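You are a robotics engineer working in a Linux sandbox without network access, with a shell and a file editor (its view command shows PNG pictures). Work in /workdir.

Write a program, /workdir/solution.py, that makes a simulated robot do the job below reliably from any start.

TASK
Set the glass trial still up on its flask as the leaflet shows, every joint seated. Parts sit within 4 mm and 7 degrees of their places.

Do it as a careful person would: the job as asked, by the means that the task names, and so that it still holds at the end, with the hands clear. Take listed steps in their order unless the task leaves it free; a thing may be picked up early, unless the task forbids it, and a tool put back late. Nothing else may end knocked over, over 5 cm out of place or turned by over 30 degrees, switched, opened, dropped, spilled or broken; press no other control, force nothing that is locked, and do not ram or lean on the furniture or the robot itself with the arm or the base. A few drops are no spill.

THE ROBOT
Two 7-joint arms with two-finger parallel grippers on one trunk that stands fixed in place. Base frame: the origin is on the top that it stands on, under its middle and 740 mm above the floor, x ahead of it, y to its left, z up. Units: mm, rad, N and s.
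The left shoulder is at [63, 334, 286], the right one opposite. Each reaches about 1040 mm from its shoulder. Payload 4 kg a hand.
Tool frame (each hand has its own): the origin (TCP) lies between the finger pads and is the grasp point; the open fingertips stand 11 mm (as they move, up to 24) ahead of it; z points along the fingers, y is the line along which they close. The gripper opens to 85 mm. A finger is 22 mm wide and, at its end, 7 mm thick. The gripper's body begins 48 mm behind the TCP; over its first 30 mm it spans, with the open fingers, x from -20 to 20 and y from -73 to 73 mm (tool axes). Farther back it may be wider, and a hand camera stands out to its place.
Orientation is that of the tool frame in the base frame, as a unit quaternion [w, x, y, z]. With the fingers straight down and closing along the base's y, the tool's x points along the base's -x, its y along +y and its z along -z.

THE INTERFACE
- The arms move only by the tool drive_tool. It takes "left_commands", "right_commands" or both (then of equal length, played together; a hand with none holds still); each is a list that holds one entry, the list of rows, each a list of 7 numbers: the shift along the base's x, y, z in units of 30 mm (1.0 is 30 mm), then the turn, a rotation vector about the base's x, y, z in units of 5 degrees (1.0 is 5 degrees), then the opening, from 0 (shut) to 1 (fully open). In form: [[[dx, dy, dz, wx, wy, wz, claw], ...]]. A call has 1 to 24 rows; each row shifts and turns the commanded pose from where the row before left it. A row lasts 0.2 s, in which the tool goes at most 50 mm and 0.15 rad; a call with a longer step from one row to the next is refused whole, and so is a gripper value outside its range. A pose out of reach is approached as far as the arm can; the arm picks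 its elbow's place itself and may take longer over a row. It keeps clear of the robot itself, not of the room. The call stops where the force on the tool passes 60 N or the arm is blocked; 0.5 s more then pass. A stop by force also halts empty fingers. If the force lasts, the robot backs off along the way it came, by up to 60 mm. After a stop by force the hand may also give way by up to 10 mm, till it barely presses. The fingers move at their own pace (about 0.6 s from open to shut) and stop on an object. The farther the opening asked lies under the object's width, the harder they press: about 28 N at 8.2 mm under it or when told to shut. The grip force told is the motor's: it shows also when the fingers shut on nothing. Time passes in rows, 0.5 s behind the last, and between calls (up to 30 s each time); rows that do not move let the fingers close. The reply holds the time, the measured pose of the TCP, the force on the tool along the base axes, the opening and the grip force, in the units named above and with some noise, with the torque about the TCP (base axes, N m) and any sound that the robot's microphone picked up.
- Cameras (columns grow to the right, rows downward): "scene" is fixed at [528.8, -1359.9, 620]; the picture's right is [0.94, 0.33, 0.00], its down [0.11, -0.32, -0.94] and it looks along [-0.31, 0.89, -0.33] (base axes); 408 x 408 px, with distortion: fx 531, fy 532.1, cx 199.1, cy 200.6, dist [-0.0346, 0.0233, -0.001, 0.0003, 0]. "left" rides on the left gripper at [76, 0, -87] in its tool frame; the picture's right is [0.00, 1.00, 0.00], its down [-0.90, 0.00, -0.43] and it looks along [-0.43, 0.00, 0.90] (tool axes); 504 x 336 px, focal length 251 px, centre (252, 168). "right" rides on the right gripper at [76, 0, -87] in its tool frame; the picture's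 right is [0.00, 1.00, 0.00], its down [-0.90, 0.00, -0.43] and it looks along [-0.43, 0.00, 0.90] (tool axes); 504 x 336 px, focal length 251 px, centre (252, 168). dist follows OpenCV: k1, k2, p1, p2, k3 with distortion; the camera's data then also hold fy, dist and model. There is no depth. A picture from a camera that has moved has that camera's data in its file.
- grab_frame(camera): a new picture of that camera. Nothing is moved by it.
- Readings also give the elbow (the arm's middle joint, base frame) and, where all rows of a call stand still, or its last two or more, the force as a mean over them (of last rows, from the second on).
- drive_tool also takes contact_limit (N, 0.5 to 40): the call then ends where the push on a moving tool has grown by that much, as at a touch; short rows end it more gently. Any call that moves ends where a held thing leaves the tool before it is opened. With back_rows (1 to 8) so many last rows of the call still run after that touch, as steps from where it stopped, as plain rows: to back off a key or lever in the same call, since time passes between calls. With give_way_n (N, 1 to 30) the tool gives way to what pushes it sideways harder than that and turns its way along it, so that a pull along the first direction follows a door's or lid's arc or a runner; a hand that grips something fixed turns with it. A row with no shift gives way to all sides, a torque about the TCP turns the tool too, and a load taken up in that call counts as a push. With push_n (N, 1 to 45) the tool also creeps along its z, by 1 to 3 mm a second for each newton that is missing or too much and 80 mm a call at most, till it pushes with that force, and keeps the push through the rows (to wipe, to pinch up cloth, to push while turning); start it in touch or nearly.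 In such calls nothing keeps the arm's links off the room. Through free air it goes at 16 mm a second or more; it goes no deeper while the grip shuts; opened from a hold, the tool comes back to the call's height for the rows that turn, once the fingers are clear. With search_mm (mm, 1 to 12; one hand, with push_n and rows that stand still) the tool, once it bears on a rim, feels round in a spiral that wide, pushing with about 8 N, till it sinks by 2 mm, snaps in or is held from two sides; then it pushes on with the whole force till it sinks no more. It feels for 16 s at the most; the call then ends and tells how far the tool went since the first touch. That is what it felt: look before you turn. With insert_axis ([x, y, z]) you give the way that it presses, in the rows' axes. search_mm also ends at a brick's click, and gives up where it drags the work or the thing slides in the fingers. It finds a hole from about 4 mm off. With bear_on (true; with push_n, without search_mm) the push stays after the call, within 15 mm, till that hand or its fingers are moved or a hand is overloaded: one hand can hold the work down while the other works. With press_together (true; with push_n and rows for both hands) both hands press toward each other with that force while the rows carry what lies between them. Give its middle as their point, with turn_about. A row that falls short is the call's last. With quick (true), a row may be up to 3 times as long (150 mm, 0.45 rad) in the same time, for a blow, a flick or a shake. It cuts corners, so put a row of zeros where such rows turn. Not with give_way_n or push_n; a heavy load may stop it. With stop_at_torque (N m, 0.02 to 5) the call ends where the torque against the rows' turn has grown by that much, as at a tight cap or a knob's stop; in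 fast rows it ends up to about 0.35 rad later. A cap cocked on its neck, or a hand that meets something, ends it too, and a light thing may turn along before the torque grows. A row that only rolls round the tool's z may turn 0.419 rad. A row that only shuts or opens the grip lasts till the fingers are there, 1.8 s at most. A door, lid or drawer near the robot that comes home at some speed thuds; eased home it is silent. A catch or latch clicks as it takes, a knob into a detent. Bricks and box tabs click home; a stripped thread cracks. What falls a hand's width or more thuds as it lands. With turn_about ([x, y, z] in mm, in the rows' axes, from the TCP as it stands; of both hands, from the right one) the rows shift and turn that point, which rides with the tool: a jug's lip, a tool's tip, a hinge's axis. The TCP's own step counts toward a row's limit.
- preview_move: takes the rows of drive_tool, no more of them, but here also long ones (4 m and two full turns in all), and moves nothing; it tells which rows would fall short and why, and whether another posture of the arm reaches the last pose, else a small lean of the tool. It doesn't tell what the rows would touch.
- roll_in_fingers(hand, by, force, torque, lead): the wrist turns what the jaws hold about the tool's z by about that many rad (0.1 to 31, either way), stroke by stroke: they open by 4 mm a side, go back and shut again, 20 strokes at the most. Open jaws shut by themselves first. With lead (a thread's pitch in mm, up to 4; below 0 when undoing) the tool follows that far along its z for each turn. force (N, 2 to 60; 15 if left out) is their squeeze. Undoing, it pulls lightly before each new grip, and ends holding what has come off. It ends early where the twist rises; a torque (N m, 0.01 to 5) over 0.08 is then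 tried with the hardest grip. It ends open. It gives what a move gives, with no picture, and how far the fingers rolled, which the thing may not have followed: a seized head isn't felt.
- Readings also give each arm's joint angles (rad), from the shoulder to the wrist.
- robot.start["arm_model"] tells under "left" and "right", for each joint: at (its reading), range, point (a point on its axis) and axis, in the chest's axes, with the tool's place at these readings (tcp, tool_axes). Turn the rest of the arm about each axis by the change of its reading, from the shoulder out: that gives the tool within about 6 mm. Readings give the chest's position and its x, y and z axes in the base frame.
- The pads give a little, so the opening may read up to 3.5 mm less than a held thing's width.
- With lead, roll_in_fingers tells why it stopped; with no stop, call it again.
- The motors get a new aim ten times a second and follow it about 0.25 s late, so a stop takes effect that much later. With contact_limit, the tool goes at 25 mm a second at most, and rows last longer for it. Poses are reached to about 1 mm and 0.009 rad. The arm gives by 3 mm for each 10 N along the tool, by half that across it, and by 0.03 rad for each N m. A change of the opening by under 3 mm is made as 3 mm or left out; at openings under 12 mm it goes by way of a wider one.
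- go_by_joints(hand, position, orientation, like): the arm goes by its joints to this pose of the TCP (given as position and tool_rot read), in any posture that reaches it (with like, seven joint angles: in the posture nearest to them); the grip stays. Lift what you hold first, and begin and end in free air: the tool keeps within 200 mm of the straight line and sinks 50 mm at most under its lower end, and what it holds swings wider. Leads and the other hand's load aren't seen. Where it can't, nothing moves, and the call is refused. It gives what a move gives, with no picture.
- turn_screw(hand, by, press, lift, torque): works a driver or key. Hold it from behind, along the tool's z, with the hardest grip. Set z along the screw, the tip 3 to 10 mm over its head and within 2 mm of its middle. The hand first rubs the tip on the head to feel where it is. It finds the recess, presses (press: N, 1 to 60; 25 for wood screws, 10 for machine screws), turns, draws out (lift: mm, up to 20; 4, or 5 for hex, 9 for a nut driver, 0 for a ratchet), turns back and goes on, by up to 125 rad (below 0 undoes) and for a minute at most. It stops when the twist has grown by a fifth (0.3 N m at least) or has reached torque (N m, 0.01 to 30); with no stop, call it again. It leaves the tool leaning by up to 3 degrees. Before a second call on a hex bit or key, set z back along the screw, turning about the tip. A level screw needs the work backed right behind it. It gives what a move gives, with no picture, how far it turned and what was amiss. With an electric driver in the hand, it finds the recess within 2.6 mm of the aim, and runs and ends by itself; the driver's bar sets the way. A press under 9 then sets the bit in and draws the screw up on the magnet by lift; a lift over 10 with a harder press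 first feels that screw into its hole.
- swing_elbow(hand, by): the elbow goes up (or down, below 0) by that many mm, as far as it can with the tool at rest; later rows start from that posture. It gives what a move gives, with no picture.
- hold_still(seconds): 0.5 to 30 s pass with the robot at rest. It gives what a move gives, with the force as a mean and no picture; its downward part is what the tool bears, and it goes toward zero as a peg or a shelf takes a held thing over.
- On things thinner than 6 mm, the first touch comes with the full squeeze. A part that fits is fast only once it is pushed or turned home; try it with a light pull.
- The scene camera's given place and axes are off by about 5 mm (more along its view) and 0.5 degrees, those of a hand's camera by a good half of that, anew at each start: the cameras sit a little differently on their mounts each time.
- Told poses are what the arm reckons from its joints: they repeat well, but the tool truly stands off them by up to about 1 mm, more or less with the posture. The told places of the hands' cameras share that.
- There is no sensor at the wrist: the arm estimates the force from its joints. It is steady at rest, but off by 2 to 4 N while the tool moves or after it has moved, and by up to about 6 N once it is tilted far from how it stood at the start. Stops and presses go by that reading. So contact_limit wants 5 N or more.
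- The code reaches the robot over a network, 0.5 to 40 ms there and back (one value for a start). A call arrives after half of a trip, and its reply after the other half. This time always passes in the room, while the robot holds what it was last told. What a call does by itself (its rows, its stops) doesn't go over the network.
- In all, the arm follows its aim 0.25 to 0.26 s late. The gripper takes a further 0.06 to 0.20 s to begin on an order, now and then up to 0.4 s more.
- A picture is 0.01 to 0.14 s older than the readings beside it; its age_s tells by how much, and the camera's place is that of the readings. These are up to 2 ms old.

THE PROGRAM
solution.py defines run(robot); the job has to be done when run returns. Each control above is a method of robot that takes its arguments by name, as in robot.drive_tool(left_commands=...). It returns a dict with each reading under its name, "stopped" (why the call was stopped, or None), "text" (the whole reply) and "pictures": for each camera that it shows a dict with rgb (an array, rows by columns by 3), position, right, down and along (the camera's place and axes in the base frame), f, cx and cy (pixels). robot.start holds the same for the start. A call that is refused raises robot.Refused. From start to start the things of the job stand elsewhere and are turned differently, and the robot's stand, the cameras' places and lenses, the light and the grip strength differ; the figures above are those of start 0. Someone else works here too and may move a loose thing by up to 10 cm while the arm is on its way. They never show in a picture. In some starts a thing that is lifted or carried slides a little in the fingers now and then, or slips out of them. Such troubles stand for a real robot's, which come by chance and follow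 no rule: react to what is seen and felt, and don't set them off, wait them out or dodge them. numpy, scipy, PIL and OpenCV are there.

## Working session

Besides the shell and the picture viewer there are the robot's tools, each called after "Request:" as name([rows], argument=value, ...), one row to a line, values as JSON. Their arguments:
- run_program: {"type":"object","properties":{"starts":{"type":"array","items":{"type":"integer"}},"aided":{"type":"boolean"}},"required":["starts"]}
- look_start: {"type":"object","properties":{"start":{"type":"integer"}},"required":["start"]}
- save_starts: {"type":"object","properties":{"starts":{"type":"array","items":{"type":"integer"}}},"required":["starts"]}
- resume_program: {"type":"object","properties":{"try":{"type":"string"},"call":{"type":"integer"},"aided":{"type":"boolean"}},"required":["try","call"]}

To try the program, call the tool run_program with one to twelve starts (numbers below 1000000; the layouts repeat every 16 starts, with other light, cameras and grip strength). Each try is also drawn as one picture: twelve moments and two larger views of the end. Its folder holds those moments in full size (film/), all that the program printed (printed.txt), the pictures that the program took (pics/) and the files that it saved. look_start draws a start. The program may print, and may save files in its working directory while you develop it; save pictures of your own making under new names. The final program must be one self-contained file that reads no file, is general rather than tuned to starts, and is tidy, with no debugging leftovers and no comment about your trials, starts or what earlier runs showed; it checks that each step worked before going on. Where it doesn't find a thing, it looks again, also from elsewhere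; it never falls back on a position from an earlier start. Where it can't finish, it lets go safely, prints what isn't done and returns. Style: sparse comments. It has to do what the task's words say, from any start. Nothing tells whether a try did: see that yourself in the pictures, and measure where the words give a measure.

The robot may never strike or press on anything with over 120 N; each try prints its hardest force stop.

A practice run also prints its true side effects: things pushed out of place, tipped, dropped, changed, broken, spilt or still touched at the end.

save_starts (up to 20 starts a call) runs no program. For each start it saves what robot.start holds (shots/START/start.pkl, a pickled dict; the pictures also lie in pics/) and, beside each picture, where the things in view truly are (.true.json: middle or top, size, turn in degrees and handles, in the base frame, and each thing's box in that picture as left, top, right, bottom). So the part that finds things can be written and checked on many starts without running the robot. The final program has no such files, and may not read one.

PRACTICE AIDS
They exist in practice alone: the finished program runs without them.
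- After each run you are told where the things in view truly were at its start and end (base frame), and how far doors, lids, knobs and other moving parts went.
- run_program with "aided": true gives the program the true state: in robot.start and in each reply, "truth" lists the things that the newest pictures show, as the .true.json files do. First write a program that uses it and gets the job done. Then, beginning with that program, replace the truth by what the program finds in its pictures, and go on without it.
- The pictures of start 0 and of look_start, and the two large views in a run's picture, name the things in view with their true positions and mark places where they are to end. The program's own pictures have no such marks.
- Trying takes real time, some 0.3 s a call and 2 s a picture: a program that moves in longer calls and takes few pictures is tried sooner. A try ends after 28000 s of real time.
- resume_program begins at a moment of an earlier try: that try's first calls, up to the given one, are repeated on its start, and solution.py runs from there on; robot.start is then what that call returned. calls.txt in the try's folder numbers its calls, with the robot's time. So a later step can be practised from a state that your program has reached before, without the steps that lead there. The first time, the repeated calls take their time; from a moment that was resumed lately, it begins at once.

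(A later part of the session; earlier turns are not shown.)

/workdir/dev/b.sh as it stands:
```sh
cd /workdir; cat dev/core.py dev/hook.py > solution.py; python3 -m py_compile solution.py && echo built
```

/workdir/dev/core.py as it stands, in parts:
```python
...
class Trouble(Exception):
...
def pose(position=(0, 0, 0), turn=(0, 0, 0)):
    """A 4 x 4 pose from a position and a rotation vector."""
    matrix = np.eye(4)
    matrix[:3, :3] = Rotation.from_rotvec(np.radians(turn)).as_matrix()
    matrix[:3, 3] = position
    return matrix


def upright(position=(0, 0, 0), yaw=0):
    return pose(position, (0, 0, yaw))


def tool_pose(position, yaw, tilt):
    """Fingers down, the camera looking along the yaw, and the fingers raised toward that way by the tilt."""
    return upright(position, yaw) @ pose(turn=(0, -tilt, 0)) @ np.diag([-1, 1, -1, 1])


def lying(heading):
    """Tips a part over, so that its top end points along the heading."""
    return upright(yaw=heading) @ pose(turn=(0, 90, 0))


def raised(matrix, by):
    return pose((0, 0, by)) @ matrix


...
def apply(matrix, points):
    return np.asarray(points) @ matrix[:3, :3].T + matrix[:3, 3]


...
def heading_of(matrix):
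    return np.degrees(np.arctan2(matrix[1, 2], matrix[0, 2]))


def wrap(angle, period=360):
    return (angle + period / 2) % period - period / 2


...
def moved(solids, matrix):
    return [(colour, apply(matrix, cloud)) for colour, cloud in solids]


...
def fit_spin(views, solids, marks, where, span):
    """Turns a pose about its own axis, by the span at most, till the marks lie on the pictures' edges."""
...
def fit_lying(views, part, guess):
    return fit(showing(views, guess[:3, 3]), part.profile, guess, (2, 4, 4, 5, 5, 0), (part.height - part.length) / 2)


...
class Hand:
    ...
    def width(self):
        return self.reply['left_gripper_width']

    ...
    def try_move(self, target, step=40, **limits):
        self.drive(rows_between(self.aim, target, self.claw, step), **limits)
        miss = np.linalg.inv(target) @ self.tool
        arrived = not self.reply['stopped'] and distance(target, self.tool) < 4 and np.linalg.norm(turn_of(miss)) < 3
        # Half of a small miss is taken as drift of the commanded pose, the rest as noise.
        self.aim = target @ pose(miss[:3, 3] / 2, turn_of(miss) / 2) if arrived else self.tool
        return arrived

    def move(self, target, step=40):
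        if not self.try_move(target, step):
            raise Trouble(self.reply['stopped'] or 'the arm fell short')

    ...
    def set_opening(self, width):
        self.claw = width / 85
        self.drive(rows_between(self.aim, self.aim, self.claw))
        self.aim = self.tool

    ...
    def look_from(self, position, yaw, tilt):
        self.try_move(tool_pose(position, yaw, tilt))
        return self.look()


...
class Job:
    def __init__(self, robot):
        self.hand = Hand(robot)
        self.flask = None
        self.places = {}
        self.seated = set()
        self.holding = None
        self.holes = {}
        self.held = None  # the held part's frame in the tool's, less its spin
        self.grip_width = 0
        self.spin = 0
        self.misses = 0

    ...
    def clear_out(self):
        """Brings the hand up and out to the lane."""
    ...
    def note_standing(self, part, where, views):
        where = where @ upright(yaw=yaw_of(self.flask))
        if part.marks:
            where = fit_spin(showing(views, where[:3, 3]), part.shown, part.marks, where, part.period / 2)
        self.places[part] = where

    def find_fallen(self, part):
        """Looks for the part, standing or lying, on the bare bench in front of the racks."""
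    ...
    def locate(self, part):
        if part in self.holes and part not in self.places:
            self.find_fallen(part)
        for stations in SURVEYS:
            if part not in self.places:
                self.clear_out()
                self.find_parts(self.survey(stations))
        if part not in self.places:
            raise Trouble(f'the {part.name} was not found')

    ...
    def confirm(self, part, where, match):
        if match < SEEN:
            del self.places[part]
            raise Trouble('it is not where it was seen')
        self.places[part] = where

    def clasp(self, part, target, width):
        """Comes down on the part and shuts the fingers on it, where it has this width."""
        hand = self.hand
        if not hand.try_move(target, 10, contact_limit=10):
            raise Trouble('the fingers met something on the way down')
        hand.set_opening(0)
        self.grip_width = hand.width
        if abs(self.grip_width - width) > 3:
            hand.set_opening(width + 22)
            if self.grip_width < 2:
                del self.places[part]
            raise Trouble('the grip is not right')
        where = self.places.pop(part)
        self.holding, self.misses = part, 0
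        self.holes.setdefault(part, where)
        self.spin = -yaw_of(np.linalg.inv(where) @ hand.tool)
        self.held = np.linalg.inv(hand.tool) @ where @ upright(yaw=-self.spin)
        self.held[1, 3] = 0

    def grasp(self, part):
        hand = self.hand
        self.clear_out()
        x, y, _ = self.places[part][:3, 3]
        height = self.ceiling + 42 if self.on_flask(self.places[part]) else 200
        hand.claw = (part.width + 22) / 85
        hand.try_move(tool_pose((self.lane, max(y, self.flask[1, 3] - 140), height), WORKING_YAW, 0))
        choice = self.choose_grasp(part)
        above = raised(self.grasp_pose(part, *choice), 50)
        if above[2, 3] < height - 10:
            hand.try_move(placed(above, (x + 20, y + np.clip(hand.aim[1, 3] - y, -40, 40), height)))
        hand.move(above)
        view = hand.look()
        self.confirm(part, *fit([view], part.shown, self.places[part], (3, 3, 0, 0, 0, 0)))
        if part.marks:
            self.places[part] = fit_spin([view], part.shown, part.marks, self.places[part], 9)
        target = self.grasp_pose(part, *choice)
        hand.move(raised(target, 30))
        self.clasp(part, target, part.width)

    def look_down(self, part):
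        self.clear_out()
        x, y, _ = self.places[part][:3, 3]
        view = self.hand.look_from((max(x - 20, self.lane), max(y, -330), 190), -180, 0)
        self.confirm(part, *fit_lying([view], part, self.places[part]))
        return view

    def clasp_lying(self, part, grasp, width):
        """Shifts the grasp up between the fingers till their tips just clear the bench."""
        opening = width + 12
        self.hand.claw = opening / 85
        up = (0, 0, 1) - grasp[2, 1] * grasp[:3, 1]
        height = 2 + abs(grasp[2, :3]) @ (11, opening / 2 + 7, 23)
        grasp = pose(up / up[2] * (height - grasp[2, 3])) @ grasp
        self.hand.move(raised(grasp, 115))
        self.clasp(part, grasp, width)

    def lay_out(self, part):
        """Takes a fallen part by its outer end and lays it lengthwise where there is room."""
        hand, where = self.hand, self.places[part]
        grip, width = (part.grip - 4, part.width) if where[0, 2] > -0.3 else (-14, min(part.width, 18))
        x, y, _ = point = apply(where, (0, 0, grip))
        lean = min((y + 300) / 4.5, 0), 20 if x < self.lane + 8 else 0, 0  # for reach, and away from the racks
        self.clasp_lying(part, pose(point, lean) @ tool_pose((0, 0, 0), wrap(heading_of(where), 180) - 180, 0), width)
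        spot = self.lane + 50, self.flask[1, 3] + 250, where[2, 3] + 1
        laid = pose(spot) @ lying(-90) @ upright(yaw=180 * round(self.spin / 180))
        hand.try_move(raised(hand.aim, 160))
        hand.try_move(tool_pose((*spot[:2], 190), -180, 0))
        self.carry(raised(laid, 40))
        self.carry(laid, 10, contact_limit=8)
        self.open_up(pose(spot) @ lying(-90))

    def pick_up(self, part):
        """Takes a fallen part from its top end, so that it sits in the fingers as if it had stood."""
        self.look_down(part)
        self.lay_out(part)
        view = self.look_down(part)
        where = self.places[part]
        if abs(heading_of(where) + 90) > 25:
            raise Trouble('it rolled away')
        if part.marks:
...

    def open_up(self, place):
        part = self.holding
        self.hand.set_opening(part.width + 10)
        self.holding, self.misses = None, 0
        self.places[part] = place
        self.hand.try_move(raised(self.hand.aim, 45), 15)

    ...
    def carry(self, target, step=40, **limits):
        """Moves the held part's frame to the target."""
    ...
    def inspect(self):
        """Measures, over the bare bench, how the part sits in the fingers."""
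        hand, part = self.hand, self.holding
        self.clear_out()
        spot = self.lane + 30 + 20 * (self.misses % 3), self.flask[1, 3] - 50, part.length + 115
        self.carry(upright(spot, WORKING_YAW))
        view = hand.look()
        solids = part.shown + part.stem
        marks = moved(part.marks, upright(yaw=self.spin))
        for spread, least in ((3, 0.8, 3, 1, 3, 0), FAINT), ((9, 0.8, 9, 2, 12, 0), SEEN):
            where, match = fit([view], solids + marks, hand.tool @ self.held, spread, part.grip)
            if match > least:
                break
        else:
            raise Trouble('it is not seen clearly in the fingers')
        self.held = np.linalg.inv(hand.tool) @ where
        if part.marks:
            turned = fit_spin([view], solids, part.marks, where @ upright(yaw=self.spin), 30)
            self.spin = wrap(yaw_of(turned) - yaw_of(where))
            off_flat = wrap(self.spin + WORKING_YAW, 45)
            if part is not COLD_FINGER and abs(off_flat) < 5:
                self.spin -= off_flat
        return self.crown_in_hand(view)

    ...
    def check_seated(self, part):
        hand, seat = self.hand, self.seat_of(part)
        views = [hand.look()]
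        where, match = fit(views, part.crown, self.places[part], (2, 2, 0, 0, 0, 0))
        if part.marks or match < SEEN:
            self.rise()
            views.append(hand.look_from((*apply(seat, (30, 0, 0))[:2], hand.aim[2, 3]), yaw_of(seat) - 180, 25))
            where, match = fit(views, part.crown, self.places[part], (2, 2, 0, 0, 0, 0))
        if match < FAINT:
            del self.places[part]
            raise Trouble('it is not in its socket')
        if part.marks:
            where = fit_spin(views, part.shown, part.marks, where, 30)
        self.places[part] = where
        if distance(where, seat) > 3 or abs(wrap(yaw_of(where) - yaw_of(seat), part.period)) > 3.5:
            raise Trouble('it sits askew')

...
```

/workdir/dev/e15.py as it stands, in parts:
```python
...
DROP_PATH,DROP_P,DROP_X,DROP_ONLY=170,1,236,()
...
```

Request:
run_program(starts=[4,5,6,7,10,11,12,13], aided=true)

```text
start 4: the program ran to its end; ended at 488 s after 330 calls; force stops 0; side effects: none; picture: runs/033_start4/film.png
truly, at the start (base frame, mm): packed column middle [165.0, 137.0, 66.0], turned 90.0 degrees; still head middle [171.0, -371.0, 68.0], turned 90.0 degrees; cold finger middle [165.0, 5.0, 51.0], turned 90.0 degrees; thermometer adapter middle [165.0, 71.0, 52.0], turned 90.0 degrees; thermometer middle [165.0, -502.0, 81.0], turned 90.0 degrees; feed funnel middle [166.0, -437.0, 76.0], turned 90.0 degrees; stopper middle [165.0, -305.0, 49.0], turned 90.0 degrees
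truly, at the end (base frame, mm): packed column middle [115.0, -150.0, 156.0], turned 89.0 degrees; still head middle [231.0, -176.0, 25.0], turned 19.0 degrees; cold finger middle [165.0, 5.0, 51.0], turned 90.0 degrees; thermometer adapter middle [115.0, -191.0, 138.0], turned -45.0 degrees; thermometer middle [115.0, -190.0, 148.0], turned 90.0 degrees; feed funnel middle [114.0, -109.0, 162.0], turned -149.0 degrees; stopper middle [115.0, -111.0, 211.0], turned 92.0 degrees; trial still leaflet middle [-154.0, -435.0, 133.0], turned 79.0 degrees
DROP thermometer adapter [240.  20. 190.]
thermometer adapter: it slipped out of the fingers
thermometer adapter: it slid in the fingers
thermometer adapter: it slid in the fingers
thermometer adapter: it slid in the fingers
thermometer adapter: it did not go home
thermometer: it is turned by -7 degrees
DROP feed funnel [ 240. -385.  190.]
feed funnel: it slipped out of the fingers
stopper: it slid in the fingers
stopper: it is turned by -12 degrees
DROP still head [ 271. -197.  201.]
still head: it slipped out of the fingers
still head: the fingers met something on the way down
still head: the fingers met something on the way down
still head: the fingers met something on the way down
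Stopped: the still head could not be seated
Not done: still head, cold finger

start 5: the program ran to its end; ended at 117 s after 67 calls; force stops 0; side effects: none; picture: runs/033_start5/film.png
truly, at the start (base frame, mm): packed column middle [165.0, 137.0, 66.0], turned 90.0 degrees; still head middle [171.0, -371.0, 68.0], turned 90.0 degrees; cold finger middle [165.0, 5.0, 51.0], turned 90.0 degrees; thermometer adapter middle [165.0, 71.0, 52.0], turned 90.0 degrees; thermometer middle [165.0, -502.0, 81.0], turned 90.0 degrees; feed funnel middle [167.0, -437.0, 76.0], turned 90.0 degrees; stopper middle [165.0, -305.0, 49.0], turned 90.0 degrees
truly, at the end (base frame, mm): packed column middle [165.0, 137.0, 66.0], turned 90.0 degrees; still head middle [171.0, -371.0, 68.0], turned 90.0 degrees; cold finger middle [165.0, 5.0, 51.0], turned 90.0 degrees; thermometer adapter middle [214.0, -70.0, 13.0], turned 61.0 degrees; thermometer middle [165.0, -502.0, 81.0], turned 90.0 degrees; feed funnel middle [167.0, -437.0, 76.0], turned 90.0 degrees; stopper middle [165.0, -305.0, 49.0], turned 90.0 degrees; trial still leaflet middle [-166.0, -361.0, 133.0], turned 85.0 degrees
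DROP thermometer adapter [256. -90. 182.]
thermometer adapter: it slipped out of the fingers
thermometer adapter: the grip is not right
thermometer adapter: the grip is not right
thermometer adapter: the grip is not right
Stopped: the thermometer adapter could not be seated
Not done: thermometer adapter, thermometer, feed funnel, stopper, packed column, still head, cold finger

start 6: the program ran to its end; ended at 491 s after 319 calls; force stops 0; side effects: none; picture: runs/033_start6/film.png
truly, at the start (base frame, mm): packed column middle [165.0, 137.0, 66.0], turned 90.0 degrees; still head middle [171.0, -371.0, 68.0], turned 90.0 degrees; cold finger middle [165.0, 5.0, 51.0], turned 90.0 degrees; thermometer adapter middle [165.0, 71.0, 52.0], turned 90.0 degrees; thermometer middle [165.0, -502.0, 81.0], turned 90.0 degrees; feed funnel middle [166.0, -437.0, 76.0], turned 90.0 degrees; stopper middle [165.0, -305.0, 49.0], turned 90.0 degrees
truly, at the end (base frame, mm): packed column middle [115.0, -150.0, 156.0], turned 89.0 degrees; still head middle [122.0, -150.0, 214.0], turned 90.0 degrees; cold finger middle [200.0, -29.0, 14.0], turned -37.0 degrees; thermometer adapter middle [115.0, -191.0, 138.0], turned 0.0 degrees; thermometer middle [116.0, -191.0, 148.0], turned 90.0 degrees; feed funnel middle [117.0, -110.0, 162.0], turned 91.0 degrees; stopper middle [116.0, -110.0, 211.0], turned 2.0 degrees; trial still leaflet middle [-112.0, -494.0, 133.0], turned 86.0 degrees
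DROP thermometer adapter [ 260. -127.  179.]
thermometer adapter: it slipped out of the fingers
DROP stopper [ 266. -154.  233.]
stopper: it slipped out of the fingers
stopper: it is turned by -13 degrees
DROP still head [ 240. -320.  190.]
still head: it slipped out of the fingers
DROP cold finger [247. -85. 191.]
cold finger: it slipped out of the fingers
cold finger: the fingers met something on the way down
cold finger: the fingers met something on the way down
cold finger: the fingers met something on the way down
Stopped: the cold finger could not be seated
Not done: cold finger

start 7: the program ran to its end; ended at 486 s after 320 calls; force stops 0; side effects: none; picture: runs/033_start7/film.png
truly, at the start (base frame, mm): packed column middle [165.0, 137.0, 66.0], turned 90.0 degrees; still head middle [171.0, -371.0, 68.0], turned 90.0 degrees; cold finger middle [165.0, 5.0, 51.0], turned 90.0 degrees; thermometer adapter middle [165.0, 71.0, 52.0], turned 90.0 degrees; thermometer middle [165.0, -502.0, 81.0], turned 90.0 degrees; feed funnel middle [167.0, -437.0, 76.0], turned 90.0 degrees; stopper middle [165.0, -305.0, 49.0], turned 90.0 degrees
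truly, at the end (base frame, mm): packed column middle [115.0, -150.0, 156.0], turned 90.0 degrees; still head middle [121.0, -151.0, 214.0], turned 90.0 degrees; cold finger middle [230.0, -131.0, 14.0], turned 168.0 degrees; thermometer adapter middle [116.0, -191.0, 138.0], turned 90.0 degrees; thermometer middle [116.0, -191.0, 148.0], turned 90.0 degrees; feed funnel middle [117.0, -110.0, 162.0], turned 91.0 degrees; stopper middle [116.0, -110.0, 211.0], turned -60.0 degrees; trial still leaflet middle [-107.0, -441.0, 133.0], turned 88.0 degrees
DROP stopper [ 271. -197.  170.]
stopper: it slipped out of the fingers
stopper: it slipped out of the fingers
stopper: it is not where it was seen
stopper: it is turned by 5 degrees
DROP still head [ 269. -189.  220.]
still head: it slipped out of the fingers
DROP cold finger [247. -84. 191.]
cold finger: it slipped out of the fingers
cold finger: the fingers met something on the way down
cold finger: the fingers met something on the way down
cold finger: the fingers met something on the way down
Stopped: the cold finger could not be seated
Not done: cold finger

start 10: the program ran to its end; ended at 464 s after 342 calls; force stops 0; side effects: none; picture: runs/033_start10/film.png
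truly, at the start (base frame, mm): packed column middle [165.0, 137.0, 66.0], turned 90.0 degrees; still head middle [171.0, -371.0, 68.0], turned 90.0 degrees; thermometer middle [165.0, -502.0, 81.0], turned 90.0 degrees; feed funnel middle [166.0, -437.0, 76.0], turned 90.0 degrees; stopper middle [165.0, -305.0, 49.0], turned 90.0 degrees
truly, at the end (base frame, mm): packed column middle [115.0, -150.0, 156.0], turned 91.0 degrees; still head middle [122.0, -150.0, 214.0], turned 90.0 degrees; cold finger middle [116.0, -149.0, 257.0], turned -90.0 degrees; thermometer adapter middle [115.0, -190.0, 138.0], turned 90.0 degrees; thermometer middle [115.0, -191.0, 148.0], turned 90.0 degrees; feed funnel middle [117.0, -110.0, 162.0], turned 91.0 degrees; stopper middle [116.0, -110.0, 211.0], turned 90.0 degrees; trial still leaflet middle [-168.0, -361.0, 133.0], turned 92.0 degrees
DROP feed funnel [ 247. -347.  195.]
feed funnel: it slipped out of the fingers
feed funnel: it slid in the fingers
DROP packed column [248.  15. 191.]
packed column: it slipped out of the fingers
still head: it slid in the fingers
DROP cold finger [ 271. -200.  196.]
cold finger: it slipped out of the fingers
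cold finger: it sits askew
cold finger: it sits askew
The still is set up.

start 11: the program ran to its end; ended at 473 s after 318 calls; force stops 0; side effects: none; picture: runs/033_start11/film.png
truly, at the start (base frame, mm): still head middle [171.0, -371.0, 68.0], turned 90.0 degrees; thermometer middle [165.0, -502.0, 81.0], turned 90.0 degrees; feed funnel middle [167.0, -437.0, 76.0], turned 90.0 degrees; stopper middle [165.0, -305.0, 49.0], turned 90.0 degrees
truly, at the end (base frame, mm): packed column middle [115.0, -150.0, 156.0], turned 89.0 degrees; still head middle [121.0, -150.0, 214.0], turned 90.0 degrees; cold finger middle [115.0, -150.0, 257.0], turned 90.0 degrees; thermometer adapter middle [116.0, -190.0, 138.0], turned -135.0 degrees; thermometer middle [116.0, -190.0, 148.0], turned 90.0 degrees; feed funnel middle [116.0, -110.0, 162.0], turned 92.0 degrees; stopper middle [115.0, -111.0, 211.0], turned 91.0 degrees; trial still leaflet middle [-132.0, -433.0, 133.0], turned 91.0 degrees
DROP thermometer adapter [241.  21. 190.]
thermometer adapter: it slipped out of the fingers
thermometer adapter: it is not where it was seen
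DROP feed funnel [ 247. -346.  194.]
feed funnel: it slipped out of the fingers
feed funnel: it slipped out of the fingers
DROP packed column [252. -20. 192.]
packed column: it slipped out of the fingers
The still is set up.

start 12: the program ran to its end; ended at 118 s after 65 calls; force stops 0; side effects: none; picture: runs/033_start12/film.png
truly, at the start (base frame, mm): packed column middle [165.0, 137.0, 66.0], turned 90.0 degrees; still head middle [171.0, -371.0, 68.0], turned 90.0 degrees; cold finger middle [165.0, 5.0, 51.0], turned 90.0 degrees; thermometer adapter middle [165.0, 71.0, 52.0], turned 90.0 degrees; thermometer middle [165.0, -502.0, 81.0], turned 90.0 degrees; feed funnel middle [166.0, -437.0, 76.0], turned 90.0 degrees; stopper middle [165.0, -305.0, 49.0], turned 90.0 degrees
truly, at the end (base frame, mm): packed column middle [165.0, 137.0, 66.0], turned 90.0 degrees; still head middle [171.0, -371.0, 68.0], turned 90.0 degrees; cold finger middle [165.0, 5.0, 51.0], turned 90.0 degrees; thermometer adapter middle [216.0, -54.0, 13.0], turned 171.0 degrees; thermometer middle [165.0, -502.0, 81.0], turned 90.0 degrees; feed funnel middle [166.0, -437.0, 76.0], turned 90.0 degrees; stopper middle [165.0, -305.0, 49.0], turned 90.0 degrees; trial still leaflet middle [-155.0, -345.0, 133.0], turned 78.0 degrees
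DROP thermometer adapter [245. -17. 187.]
thermometer adapter: it slipped out of the fingers
thermometer adapter: the grip is not right
thermometer adapter: the grip is not right
thermometer adapter: the grip is not right
Stopped: the thermometer adapter could not be seated
Not done: thermometer adapter, thermometer, feed funnel, stopper, packed column, still head, cold finger

start 13: the program ran to its end; ended at 376 s after 292 calls; force stops 0; side effects: none; picture: runs/033_start13/film.png
truly, at the start (base frame, mm): packed column middle [165.0, 137.0, 66.0], turned 90.0 degrees; still head middle [171.0, -371.0, 68.0], turned 90.0 degrees; cold finger middle [165.0, 5.0, 51.0], turned 90.0 degrees; thermometer adapter middle [165.0, 71.0, 52.0], turned 90.0 degrees; thermometer middle [165.0, -502.0, 81.0], turned 90.0 degrees; feed funnel middle [166.0, -437.0, 76.0], turned 90.0 degrees; stopper middle [165.0, -305.0, 49.0], turned 90.0 degrees
truly, at the end (base frame, mm): packed column middle [115.0, -150.0, 156.0], turned 95.0 degrees; cold finger middle [248.0, -38.0, 14.0], turned -29.0 degrees; thermometer adapter middle [115.0, -191.0, 138.0], turned 90.0 degrees; thermometer middle [116.0, -191.0, 148.0], turned 90.0 degrees; stopper middle [115.0, -111.0, 211.0], turned 91.0 degrees; trial still leaflet middle [-182.0, -410.0, 133.0], turned 87.0 degrees
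stopper: it is turned by 13 degrees
DROP packed column [240.  87. 190.]
packed column: it slipped out of the fingers
DROP cold finger [ 263. -161.  194.]
cold finger: it slipped out of the fingers
cold finger: it is not seen clearly in the fingers
cold finger: it is not seen clearly in the fingers
cold finger: it slid in the fingers
cold finger: it is not seen clearly in the fingers
cold finger: it is not seen clearly in the fingers
cold finger: it is not seen clearly in the fingers
cold finger: it is not seen clearly in the fingers
cold finger: it is not seen clearly in the fingers
cold finger: it is not seen clearly in the fingers
cold finger: it is not seen clearly in the fingers
cold finger: it is not seen clearly in the fingers
cold finger: it is not seen clearly in the fingers
cold finger: it is not seen clearly in the fingers
Stopped: the cold finger could not be seated
Not done: cold finger
```

```bash
cd /workdir && show(){ awk -v P="===== $2" '$0==P{p=1;next} /^=====/{p=0} p' runs/033_start$1/log.txt | awk '/DROP/{q=1} q' | awk '/FALLEN/{r=1} r' | grep -E "fit|spin|clasp |lay_out|TROUBLE|FALLEN|PIC" | grep -v "crown_in\|PIC survey" | sed 's/  */ /g; s/stopped in row.*/STOP/' | cut -c1-150 | head -$3; echo; }; show 4 "feed funnel" 30; show 5 "thermometer adapter" 9; show 13 "cold finger" 26
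```

```text
FALLEN feed funnel [ 244.5 -374.1 13.3] mid [ 256.3 -350.9 13.7] heading 63 t89 spin -0 | true [ 259. -351. 14.] y59 t87
 #180 PIC look_down
 fit fit_lying [ 245.5 -374.2 15.4] mid [ 256.6 -350.9 12.1] heading 64 t97 spin 0 m 0.70 moved [ 1. -0.1 2.1] | true [ 259. -351. 14.] y59 t87
 #182 264s clasp [271.7, -319.1, 26.7] F[1.3, 0.8, -0.1] w36.5
 #183 265s clasp [271.8, -319.1, 27.0] F[1.5, 0.8, 0.6] w25.6
 #184 267s lay_out [271.0, -318.9, 187.2] F[0.9, -1.2, -1.9] w25.6
 #185 269s lay_out [290.0, 101.4, 190.1] F[0.9, -2.4, -1.8] w25.6
 #186 272s lay_out [289.8, 40.3, 75.4] F[0.5, 0.9, -1.7] w25.6
 #187 274s lay_out [289.7, 40.9, 35.1] F[0.1, 1.1, -1.8] w25.6
 #192 PIC look_down
 fit fit_lying [291.2 98.4 19.8] mid [290.2 72.5 17.9] heading -92 t94 spin -0 m 0.80 moved [ 1.3 -1.7 3.4] | true [289. 72. 14.] y-94 t87
 spin pick_up 85.2 from -92.1 | true [289. 72. 14.] y-94 t87
 #194 290s clasp [288.9, 26.2, 23.1] F[-2.4, 1.0, -2.4] w37.1
 #195 291s clasp [289.0, 26.1, 23.3] F[-1.9, 0.6, -2.9] w25.6
 #199 PIC inspect
 fit inspect [ 267. -207.1 139.2] yaw -112.8 lean [2. 4.9] m 0.44 moved [-2.7 -7. 0.2] | true [ 265.5 -204. 140. ] y-169 t7
 spin inspect 69.7 from 99.7 | true [ 265.5 -204. 140. ] y-169 t7
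 #203 PIC insert
 #208 PIC check_seated
 fit check_seated [ 114.4 -110.1 136. ] yaw -0.3 lean [0. 0.] m 0.70 moved [-0.7 -0.2 0. ] | true [ 112.5 -109. 136. ] y-239 t0
 #211 PIC check_seated
 fit check_seated [ 114.5 -109.9 136. ] yaw -0.3 lean [0. 0.] m 0.69 moved [-0.5 -0. 0. ] | true [ 112.5 -109. 136. ] y-239 t0
 spin check_seated 2.7 from -0.3 | true [ 112.5 -109. 136. ] y-239 t0

FALLEN thermometer adapter [216.9 -70.7 14.1] mid [215.1 -69.8 13.9] heading 154 t94 spin 0 | true [215. -71. 13.] y-28 t96
 #45 PIC look_down
 fit fit_lying [217.1 -71.3 14.3] mid [215.4 -70.5 14.1] heading 155 t96 spin 0 m 0.76 moved [ 0.2 -0.6 0.2] | true [215. -71. 13.] y-28 t96
 #47 85s clasp [229.7, -75.0, 29.0] F[-0.7, -2.2, -1.3] w29.6
 #48 86s clasp [230.0, -75.5, 28.9] F[-2.9, -2.0, -1.0] w26.0
 #49 87s clasp [229.7, -74.9, 29.3] F[-1.8, -2.4, -0.4] w40.0
!! TROUBLE pick_up the grip is not right
 #53 PIC look_down
 fit fit_lying [216.9 -70.9 15.3] mid [215.1 -70. 15.1] heading 154 t98 spin 0 m 0.76 moved [-0.3 0.4 1. ] | true [214. -70. 13.] y-29 t96

FALLEN cold finger [ 303.6 -177.4 14.7] mid [ 304.5 -177.9 14.7] heading -26 t91 spin -0 | true [ 302. -179. 14.] y-25 t93
 #237 PIC look_down
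 fit fit_lying [ 302.1 -177.7 14.2] mid [ 302.9 -178.1 14. ] heading -27 t100 spin -0 m 0.72 moved [-1.5 -0.2 -0.6] | true [ 302. -179. 14.] y-25 t93
 #239 310s clasp [323.9, -188.8, 25.4] F[-0.3, 0.1, -0.3] w36.0
 #240 311s clasp [323.8, -188.8, 25.5] F[-0.5, -0.4, 0.0] w23.5
 #241 312s lay_out [324.1, -188.9, 185.2] F[-0.4, -0.7, -0.4] w23.5
 #242 314s lay_out [290.8, 100.9, 190.3] F[0.0, -0.8, -0.1] w23.5
 #243 318s lay_out [290.6, 78.4, 70.5] F[-0.3, 0.0, 0.2] w23.5
 #244 320s lay_out [290.5, 78.9, 30.4] F[0.7, -0.9, 0.1] w23.5
 #249 PIC look_down
 fit fit_lying [291. 98. 15.9] mid [291. 97. 15.9] heading -89 t90 spin -0 m 0.71 moved [ 0.7 -2.6 0.7] | true [290. 97. 14.] y-87 t93
 spin pick_up -88.8 from -88.8 | true [290. 97. 14.] y-87 t93
 #251 335s clasp [290.8, 62.7, 23.4] F[0.3, -0.3, 1.1] w37.1
 #252 336s clasp [290.7, 62.7, 23.3] F[0.2, -0.3, 1.1] w23.5
 #256 PIC inspect
 fit inspect [ 270.6 -200. 159.7] yaw -112.4 lean [-2.8 -2. ] m 0.27 moved [-0.1 -1.3 0.8] | true [ 270. -201. 158.] y-145 t3
 fit inspect [ 272.8 -196.6 160.7] yaw -112.3 lean [0.8 1.7] m 0.28 moved [2. 2.1 1.8] | true [ 270. -201. 158.] y-145 t3
!! TROUBLE insert it is not seen clearly in the fingers
 #258 PIC inspect
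 fit inspect [ 289.4 -200.1 159.6] yaw -112.4 lean [-3. -1.8] m 0.27 moved [-0.2 -1.1 1.1] | true [ 289. -201. 158.] y-145 t3
 fit inspect [ 289.3 -200.4 159.5] yaw -112.5 lean [-3.2 -2.1] m 0.27 moved [-0.3 -1.4 1. ] | true [ 289. -201. 158.] y-145 t3
!! TROUBLE insert it is not seen clearly in the fingers
 #260 PIC inspect
 fit inspect [ 310.2 -201. 159.5] yaw -112.5 lean [-3.3 -1.8] m 0.31 moved [-0.3 -1.2 0.9] | true [ 310. -202. 158.] y-145 t3
 spin inspect -84.1 from -109.3 | true [ 310. -202. 158.] y-145 t3
 #264 PIC insert
```

```bash
cd /workdir && show(){ awk -v P="===== $2" '$0==P{p=1;next} /^=====/{p=0} p' runs/033_start$1/log.txt | awk '/DROP/{q=1} q' | awk '/FALLEN/{r=1} r' | grep -E "fit|spin|clasp |lay_out|TROUBLE|FALLEN|inspect|set_up" | grep -v "crown_in\|PIC" | sed 's/  */ /g; s/stopped in row.*/STOP/' | cut -c1-140 | head -$3; echo; }; show 7 "stopper" 13; show 11 "feed funnel" 10; show 7 "cold finger" 4;  show 4 "still head" 4; show 6 "cold finger" 4
```

```text
FALLEN stopper [ 253.3 -224.9 13.6] mid [ 254.2 -223.7 13.6] heading -127 t88 spin -0 | true [ 255. -226. 13.] y38 t77
 fit fit_lying [ 253.6 -226.1 13.7] mid [ 254.5 -225. 13.5] heading -127 t86 spin -0 m 0.77 moved [ 0.3 -1.3 0. ] | true [ 255. -226. 13.] y
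 #123 176s clasp [262.5, -215.7, 24.1] F[0.1, 0.8, 0.8] w30.1
 #124 177s clasp [262.5, -215.5, 24.9] F[0.9, 1.7, 0.3] w17.6
 #125 178s lay_out [262.0, -214.6, 184.8] F[1.6, -1.2, -1.0] w17.6
 #126 180s lay_out [289.7, 101.3, 190.2] F[0.5, -0.6, -0.7] w17.6
 #127 183s lay_out [290.4, 114.4, 66.5] F[2.0, 0.0, 0.8] w17.6
 #128 185s lay_out [289.4, 114.6, 25.7] F[0.9, 1.3, 1.2] w17.6
 fit fit_lying [289.5 103.5 13.8] mid [289.6 105. 13.9] heading -91 t92 spin -0 m 0.72 moved [-0.2 2.3 -0.8] | true [290. 102. 13.] y73 t77
 #135 201s clasp [290.0, 72.9, 23.1] F[-0.1, 0.5, 3.2] w33.9
 #136 202s clasp [290.0, 72.9, 23.3] F[-0.7, 0.6, 4.2] w24.0
 #137 203s set_up [289.3, 72.7, 59.3] F[0.2, 0.6, -0.2] w20.8
 #139 208s inspect [274.2, -188.5, 170.1] F[0.0, 1.4, -0.7] w20.8

FALLEN feed funnel [ 244. -309.3 12.1] mid [ 265.5 -295.1 14.8] heading 33 t84 spin -0 | true [ 264. -297. 16.] y-146 t87
 fit fit_lying [ 242.1 -310.7 16. ] mid [ 263.6 -296.2 14.7] heading 34 t93 spin -0 m 0.69 moved [-1.9 -1.4 3.9] | true [ 264. -297. 16.] y-
 #142 232s clasp [292.3, -276.9, 23.7] F[0.8, 0.2, 0.6] w36.4
 #143 233s clasp [292.3, -277.0, 24.0] F[1.0, 0.1, 1.1] w25.2
 #144 234s lay_out [292.9, -276.2, 173.6] F[0.8, -0.2, -1.4] w0.0 STOP
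 #145 238s lay_out [291.4, 100.4, 189.5] F[1.1, 0.0, 0.3] w0.0
 #146 241s lay_out [291.1, 41.5, 67.9] F[0.9, -0.9, 1.1] w0.0
!! TROUBLE pick_up it slipped out of the fingers
 fit fit_lying [ 251.2 -302.3 14.4] mid [ 272.4 -287.2 14.6] heading 35 t90 spin 0 m 0.66 moved [-2.2 0.4 -0.6] | true [ 273. -288. 16.] y-1
 fit fit_lying [ 251.3 -301.9 14.7] mid [ 272.6 -286.9 14.9] heading 35 t90 spin -0 m 0.66 moved [ 0.4 -2.1 -0.3] | true [ 273. -288. 16.] y

FALLEN cold finger [ 229.7 -128.7 16.9] mid [ 229.4 -129.7 16.8] heading -103 t96 spin -0 | true [ 230. -131. 14.] y78 t93
 fit fit_lying [ 229.6 -130.6 17.3] mid [ 229.4 -131.6 17.3] heading -100 t89 spin -0 m 0.74 moved [-0. -1.9 0.4] | true [ 230. -131. 14.] y
 #309 460s clasp [231.1, -155.4, 56.5] F[1.8, 1.3, 2.8] w36.5 STOP
!! TROUBLE pick_up the fingers met something on the way down

FALLEN still head [ 235.1 -189.9 14.1] mid [ 229.4 -173.3 18.1] heading 109 t77 spin 0 | true [ 231. -176. 25.] y-71 t74
 fit fit_lying [ 235.7 -191.5 15.6] mid [ 230.3 -175. 20.3] heading 108 t75 spin 0 m 0.67 moved [ 0.6 -1.6 1.6] | true [ 231. -176. 25.] y-7
 #316 458s clasp [223.8, -144.6, 63.1] F[3.9, 2.6, -0.6] w36.0 STOP
!! TROUBLE pick_up the fingers met something on the way down

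FALLEN cold finger [201.3 -27.5 15.8] mid [200.8 -28.3 15.8] heading -124 t94 spin 0 | true [200. -29. 14.] y-127 t93
 fit fit_lying [200. -29.2 16.3] mid [199.5 -30.1 16.4] heading -119 t85 spin 0 m 0.71 moved [-1.3 -1.8 0.5] | true [200. -29. 14.] y-127 t9
 #305 464s clasp [211.7, -19.7, 66.7] F[1.9, -3.1, -0.6] w30.0 STOP
!! TROUBLE pick_up the fingers met something on the way down
```

```bash
cd /workdir && python3 - <<'EOF'
s=open('dev/core.py').read()
def rep(a,b,n=1):
    global s
    assert s.count(a)==n,(s.count(a),a)
    s=s.replace(a,b)
rep('''    def clasp(self, part, target, width):
        """Comes down on the part and shuts the fingers on it, where it has this width."""
''','''    def clasp(self, part, target, slack=3):
        """Comes down on the part and shuts the fingers on it."""
''')
rep('''        if abs(self.grip_width - width) > 3:
            hand.set_opening(width + 22)
''','''        if abs(self.grip_width - part.width) > slack:
            hand.set_opening(part.width + 22)
''')
rep("        self.clasp(part, target, part.width)\n","        self.clasp(part, target)\n")
a=s.index("    def look_down(self"); b=s.index("    def open_up(self")
s=s[:a]+'''    def look_down(self, part):
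        self.clear_out()
        x, y, _ = self.places[part][:3, 3]
        view = self.hand.look_from((max(x - 20, self.lane), max(y, -330), 190), -180, 0)
        self.confirm(part, *fit_lying([view], part, self.places[part]))
        return self.places[part]

    def clasp_lying(self, part, grasp, slack=3):
        """Takes the grasp just so high that the fingertips clear the bench."""
        opening = part.width + 13
        self.hand.claw = opening / 85
        up = (0, 0, 1) - grasp[2, 1] * grasp[:3, 1]
        height = 2 + abs(grasp[2, :3]) @ (11, opening / 2 + 7, 23)
        grasp = pose(up / up[2] * (height - grasp[2, 3])) @ grasp
        self.hand.move(pose(115 * up) @ grasp)
        self.clasp(part, grasp, slack)

    def lay_out(self, part):
        """Takes a lying part by its outer end and lays it lengthwise where there is room."""
        hand, where = self.hand, self.look_down(part)
        x, y, _ = point = apply(where, (0, 0, part.grip - 4 if where[0, 2] > -0.3 else -14))
        lean = min((y + 300) / 4.5, 0), 20 if x < self.lane + 8 else 0, 0  # for reach, and away from the racks
        across = tool_pose((0, 0, 0), wrap(heading_of(where), 180) - 180, 0)
        self.clasp_lying(part, pose(point, lean) @ across, 0.4 * part.width)
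        laid = pose((self.lane + 50, self.flask[1, 3] + 250, where[2, 3] + 1)) @ lying(-90)
        target = laid @ upright(yaw=180 * round(self.spin / 180))
        hand.try_move(pose((30, 0, 160)) @ hand.aim, 20)
        hand.try_move(tool_pose((*laid[:2, 3], 190), -180, 0))
        self.carry(raised(target, 40))
        self.carry(target, 10, contact_limit=8)
        self.open_up(laid)

    def pick_up(self, part):
        """Takes a lying part from its top end, so that it sits in the fingers as if it had stood."""
        self.lay_out(part)
        where = self.look_down(part)
        if abs(heading_of(where) + 90) > 25:
            raise Trouble('it rolled away')
        self.clasp_lying(part, tool_pose(apply(where, (0, 0, part.grip)), heading_of(where), -58) @ pose((0, 0, -8)))

'''+s[b:]
rep('''        marks = moved(part.marks, upright(yaw=self.spin))
''','''        marks = [] if part in self.fallen else moved(part.marks, upright(yaw=self.spin))
''')
rep('''        if part.marks:
            turned = fit_spin(''','''        if marks:
            turned = fit_spin(''')
rep('''            where = fit_spin(views, part.shown, part.marks, where, 30)
''','''            where = fit_spin(views, part.shown, part.marks, where, part.period / 2 if part in self.fallen else 30)
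''')
rep('''        if part in self.holes and part not in self.places:
            self.find_fallen(part)
''','''        if part in self.holes and part not in self.places:
            self.fallen.add(part)
            self.find_fallen(part)
''')
rep("        self.seated = set()\n","        self.seated = set()\n        self.fallen = set()\n")
open('dev/core.py','w').write(s)
EOF
cat > dev/e15b.py <<'EOF'
DROP_ONLY=('feed funnel','still head','cold finger'); DROP_P=1; DROP_X=252; DROP_PATH=110
EOF
cat dev/core.py dev/hook.py dev/e15.py dev/e15b.py > solution.py; python3 -m py_compile solution.py && echo ok; awk 'length>120' dev/core.py
```

```text
ok
```

Request:
run_program(starts=[4,5,6,7,12,13,14,15], aided=true)

```text
start 4: the program ran to its end; ended at 368 s after 262 calls; force stops 0; side effects: none; picture: runs/034_start4/film.png
truly, at the start (base frame, mm): packed column middle [165.0, 137.0, 66.0], turned 90.0 degrees; still head middle [171.0, -371.0, 68.0], turned 90.0 degrees; cold finger middle [165.0, 5.0, 51.0], turned 90.0 degrees; thermometer adapter middle [165.0, 71.0, 52.0], turned 90.0 degrees; thermometer middle [165.0, -502.0, 81.0], turned 90.0 degrees; feed funnel middle [166.0, -437.0, 76.0], turned 90.0 degrees; stopper middle [165.0, -305.0, 49.0], turned 90.0 degrees
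truly, at the end (base frame, mm): packed column middle [115.0, -150.0, 156.0], turned 90.0 degrees; still head middle [122.0, -150.0, 214.0], turned 90.0 degrees; cold finger middle [211.0, -82.0, 14.0], turned 47.0 degrees; thermometer adapter middle [115.0, -189.0, 138.0], turned 90.0 degrees; thermometer middle [115.0, -189.0, 148.0], turned 90.0 degrees; feed funnel middle [116.0, -110.0, 162.0], turned 90.0 degrees; stopper middle [115.0, -110.0, 211.0], turned 90.0 degrees; trial still leaflet middle [-154.0, -435.0, 133.0], turned 79.0 degrees
DROP feed funnel [ 258. -272.  203.]
feed funnel: it slipped out of the fingers
feed funnel: it slid in the fingers
DROP still head [ 262. -232.  198.]
still head: it slipped out of the fingers
DROP cold finger [ 255. -123.  193.]
cold finger: it slipped out of the fingers
cold finger: the fingers met something on the way down
cold finger: the fingers met something on the way down
cold finger: the fingers met something on the way down
Stopped: the cold finger could not be seated
Not done: cold finger

start 5: the program ran to its end; ended at 446 s after 317 calls; force stops 0; side effects: none; picture: runs/034_start5/film.png
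truly, at the start (base frame, mm): packed column middle [165.0, 137.0, 66.0], turned 90.0 degrees; still head middle [171.0, -371.0, 68.0], turned 90.0 degrees; cold finger middle [165.0, 5.0, 51.0], turned 90.0 degrees; thermometer adapter middle [165.0, 71.0, 52.0], turned 90.0 degrees; thermometer middle [165.0, -502.0, 81.0], turned 90.0 degrees; feed funnel middle [167.0, -437.0, 76.0], turned 90.0 degrees; stopper middle [165.0, -305.0, 49.0], turned 90.0 degrees
truly, at the end (base frame, mm): packed column middle [115.0, -150.0, 156.0], turned 90.0 degrees; still head middle [121.0, -150.0, 214.0], turned 90.0 degrees; cold finger middle [116.0, -150.0, 257.0], turned 91.0 degrees; thermometer adapter middle [115.0, -191.0, 138.0], turned 90.0 degrees; thermometer middle [115.0, -191.0, 148.0], turned 90.0 degrees; feed funnel middle [117.0, -110.0, 162.0], turned 90.0 degrees; stopper middle [115.0, -111.0, 211.0], turned 91.0 degrees; trial still leaflet middle [-166.0, -361.0, 133.0], turned 85.0 degrees
DROP feed funnel [ 253. -310.  199.]
feed funnel: it slipped out of the fingers
DROP still head [ 272. -198.  201.]
still head: it slipped out of the fingers
DROP cold finger [ 256. -123.  193.]
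cold finger: it slipped out of the fingers
cold finger: it slid in the fingers
cold finger: it slid in the fingers
cold finger: it sits askew
The still is set up.

start 6: the program ran to its end; ended at 470 s after 342 calls; force stops 0; side effects: none; picture: runs/034_start6/film.png
truly, at the start (base frame, mm): packed column middle [165.0, 137.0, 66.0], turned 90.0 degrees; still head middle [171.0, -371.0, 68.0], turned 90.0 degrees; cold finger middle [165.0, 5.0, 51.0], turned 90.0 degrees; thermometer adapter middle [165.0, 71.0, 52.0], turned 90.0 degrees; thermometer middle [165.0, -502.0, 81.0], turned 90.0 degrees; feed funnel middle [166.0, -437.0, 76.0], turned 90.0 degrees; stopper middle [165.0, -305.0, 49.0], turned 90.0 degrees
truly, at the end (base frame, mm): packed column middle [115.0, -150.0, 156.0], turned 90.0 degrees; still head middle [122.0, -150.0, 214.0], turned 90.0 degrees; cold finger middle [116.0, -150.0, 257.0], turned 90.0 degrees; thermometer adapter middle [116.0, -189.0, 138.0], turned 90.0 degrees; thermometer middle [116.0, -189.0, 148.0], turned 90.0 degrees; feed funnel middle [117.0, -110.0, 162.0], turned 92.0 degrees; stopper middle [115.0, -110.0, 211.0], turned 89.0 degrees; trial still leaflet middle [-112.0, -494.0, 133.0], turned 86.0 degrees
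DROP feed funnel [ 259. -272.  204.]
feed funnel: it slipped out of the fingers
DROP still head [ 267. -215.  200.]
still head: it slipped out of the fingers
DROP cold finger [ 263. -162.  195.]
cold finger: it slipped out of the fingers
cold finger: it did not go home
cold finger: it slid in the fingers
cold finger: it sits askew
cold finger: it sits askew
The still is set up.

start 7: the program ran to its end; ended at 526 s after 367 calls; force stops 0; side effects: none; picture: runs/034_start7/film.png
truly, at the start (base frame, mm): packed column middle [165.0, 137.0, 66.0], turned 90.0 degrees; still head middle [171.0, -371.0, 68.0], turned 90.0 degrees; cold finger middle [165.0, 5.0, 51.0], turned 90.0 degrees; thermometer adapter middle [165.0, 71.0, 52.0], turned 90.0 degrees; thermometer middle [165.0, -502.0, 81.0], turned 90.0 degrees; feed funnel middle [167.0, -437.0, 76.0], turned 90.0 degrees; stopper middle [165.0, -305.0, 49.0], turned 90.0 degrees
truly, at the end (base frame, mm): packed column middle [115.0, -150.0, 156.0], turned 90.0 degrees; still head middle [122.0, -150.0, 214.0], turned 91.0 degrees; cold finger middle [116.0, -149.0, 257.0], turned 90.0 degrees; thermometer adapter middle [116.0, -189.0, 138.0], turned 90.0 degrees; thermometer middle [116.0, -189.0, 148.0], turned 90.0 degrees; feed funnel middle [117.0, -110.0, 162.0], turned 92.0 degrees; stopper middle [115.0, -110.0, 211.0], turned 90.0 degrees; trial still leaflet middle [-107.0, -441.0, 133.0], turned 88.0 degrees
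DROP feed funnel [ 258. -271.  203.]
feed funnel: it slipped out of the fingers
DROP still head [ 269. -188.  223.]
still head: it slipped out of the fingers
still head: it sits askew
still head: it slid in the fingers
still head: it slid in the fingers
DROP cold finger [ 254. -123.  193.]
cold finger: it slipped out of the fingers
cold finger: it slid in the fingers
cold finger: it slid in the fingers
cold finger: it sits askew
The still is set up.

start 12: the program ran to its end; ended at 501 s after 343 calls; force stops 0; side effects: none; picture: runs/034_start12/film.png
truly, at the start (base frame, mm): packed column middle [165.0, 137.0, 66.0], turned 90.0 degrees; still head middle [171.0, -371.0, 68.0], turned 90.0 degrees; cold finger middle [165.0, 5.0, 51.0], turned 90.0 degrees; thermometer adapter middle [165.0, 71.0, 52.0], turned 90.0 degrees; thermometer middle [165.0, -502.0, 81.0], turned 90.0 degrees; feed funnel middle [166.0, -437.0, 76.0], turned 90.0 degrees; stopper middle [165.0, -305.0, 49.0], turned 90.0 degrees
truly, at the end (base frame, mm): packed column middle [115.0, -150.0, 156.0], turned 89.0 degrees; still head middle [122.0, -150.0, 214.0], turned 90.0 degrees; cold finger middle [116.0, -150.0, 257.0], turned 90.0 degrees; thermometer adapter middle [115.0, -190.0, 138.0], turned 90.0 degrees; thermometer middle [115.0, -190.0, 148.0], turned 90.0 degrees; feed funnel middle [117.0, -110.0, 162.0], turned 91.0 degrees; stopper middle [115.0, -110.0, 211.0], turned 90.0 degrees; trial still leaflet middle [-155.0, -345.0, 133.0], turned 78.0 degrees
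DROP feed funnel [ 259. -271.  203.]
feed funnel: it slipped out of the fingers
DROP still head [ 262. -232.  198.]
still head: it slipped out of the fingers
still head: it sits askew
DROP cold finger [ 255. -122.  193.]
cold finger: it slipped out of the fingers
cold finger: it did not go home
cold finger: it sits askew
The still is set up.

start 13: the program ran to its end; ended at 485 s after 368 calls; force stops 0; side effects: none; picture: runs/034_start13/film.png
truly, at the start (base frame, mm): packed column middle [165.0, 137.0, 66.0], turned 90.0 degrees; still head middle [171.0, -371.0, 68.0], turned 90.0 degrees; cold finger middle [165.0, 5.0, 51.0], turned 90.0 degrees; thermometer adapter middle [165.0, 71.0, 52.0], turned 90.0 degrees; thermometer middle [165.0, -502.0, 81.0], turned 90.0 degrees; feed funnel middle [166.0, -437.0, 76.0], turned 90.0 degrees; stopper middle [165.0, -305.0, 49.0], turned 90.0 degrees
truly, at the end (base frame, mm): packed column middle [115.0, -150.0, 156.0], turned 90.0 degrees; still head middle [122.0, -150.0, 214.0], turned 90.0 degrees; cold finger middle [116.0, -149.0, 257.0], turned 89.0 degrees; thermometer adapter middle [114.0, -190.0, 138.0], turned 90.0 degrees; thermometer middle [115.0, -190.0, 148.0], turned 90.0 degrees; feed funnel middle [117.0, -110.0, 162.0], turned 90.0 degrees; stopper middle [115.0, -111.0, 211.0], turned 90.0 degrees; trial still leaflet middle [-182.0, -410.0, 133.0], turned 87.0 degrees
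thermometer: it is turned by 7 degrees
DROP feed funnel [ 266. -234.  208.]
feed funnel: it slipped out of the fingers
feed funnel: it did not go home
feed funnel: it did not go home
feed funnel: it did not go home
feed funnel: it did not go home
feed funnel: it did not go home
feed funnel: it did not go home
feed funnel: it did not go home
feed funnel: it did not go home
feed funnel: it did not go home
DROP still head [ 256. -258.  196.]
still head: it slipped out of the fingers
DROP cold finger [ 255. -123.  193.]
cold finger: it slipped out of the fingers
The still is set up.

start 14: the program ran to its end; ended at 313 s after 208 calls; force stops 0; side effects: none; picture: runs/034_start14/film.png
truly, at the start (base frame, mm): packed column middle [165.0, 137.0, 66.0], turned 90.0 degrees; still head middle [171.0, -371.0, 68.0], turned 90.0 degrees; cold finger middle [165.0, 5.0, 51.0], turned 90.0 degrees; thermometer adapter middle [165.0, 71.0, 52.0], turned 90.0 degrees; thermometer middle [165.0, -502.0, 81.0], turned 90.0 degrees; feed funnel middle [166.0, -437.0, 76.0], turned 90.0 degrees; stopper middle [165.0, -305.0, 49.0], turned 90.0 degrees
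truly, at the end (base frame, mm): packed column middle [115.0, -150.0, 156.0], turned 90.0 degrees; still head middle [223.0, -195.0, 25.0], turned 3.0 degrees; cold finger middle [165.0, 5.0, 51.0], turned 90.0 degrees; thermometer adapter middle [114.0, -189.0, 138.0], turned 90.0 degrees; thermometer middle [115.0, -189.0, 148.0], turned 90.0 degrees; feed funnel middle [117.0, -110.0, 162.0], turned 91.0 degrees; stopper middle [116.0, -110.0, 211.0], turned 89.0 degrees; trial still leaflet middle [-166.0, -432.0, 133.0], turned 85.0 degrees
DROP feed funnel [ 259. -271.  203.]
feed funnel: it slipped out of the fingers
DROP still head [ 257. -250.  197.]
still head: it slipped out of the fingers
still head: the fingers met something on the way down
still head: the fingers met something on the way down
still head: the fingers met something on the way down
Stopped: the still head could not be seated
Not done: still head, cold finger

start 15: the program ran to its end; ended at 569 s after 400 calls; force stops 0; side effects: bs finger on the floor; picture: runs/034_start15/film.png
truly, at the start (base frame, mm): packed column middle [165.0, 137.0, 66.0], turned 90.0 degrees; still head middle [171.0, -371.0, 68.0], turned 90.0 degrees; cold finger middle [165.0, 5.0, 51.0], turned 90.0 degrees; thermometer adapter middle [165.0, 71.0, 52.0], turned 90.0 degrees; thermometer middle [165.0, -502.0, 81.0], turned 90.0 degrees; feed funnel middle [167.0, -437.0, 76.0], turned 90.0 degrees; stopper middle [165.0, -305.0, 49.0], turned 90.0 degrees
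truly, at the end (base frame, mm): packed column middle [115.0, -150.0, 156.0], turned 90.0 degrees; still head middle [121.0, -150.0, 214.0], turned 90.0 degrees; thermometer adapter middle [115.0, -190.0, 138.0], turned 90.0 degrees; thermometer middle [115.0, -190.0, 148.0], turned 90.0 degrees; feed funnel middle [117.0, -110.0, 162.0], turned 90.0 degrees; stopper middle [115.0, -111.0, 211.0], turned 91.0 degrees; trial still leaflet middle [-154.0, -407.0, 133.0], turned 90.0 degrees
DROP feed funnel [ 252. -310.  199.]
feed funnel: it slipped out of the fingers
feed funnel: it slipped out of the fingers
feed funnel: it sits askew
feed funnel: it sits askew
feed funnel: it did not go home
feed funnel: it did not go home
feed funnel: it slid in the fingers
DROP still head [ 270. -189.  223.]
still head: it slipped out of the fingers
still head: it slid in the fingers
DROP cold finger [ 263. -162.  195.]
cold finger: it slipped out of the fingers
Stopped: the cold finger was not found
Not done: cold finger
```

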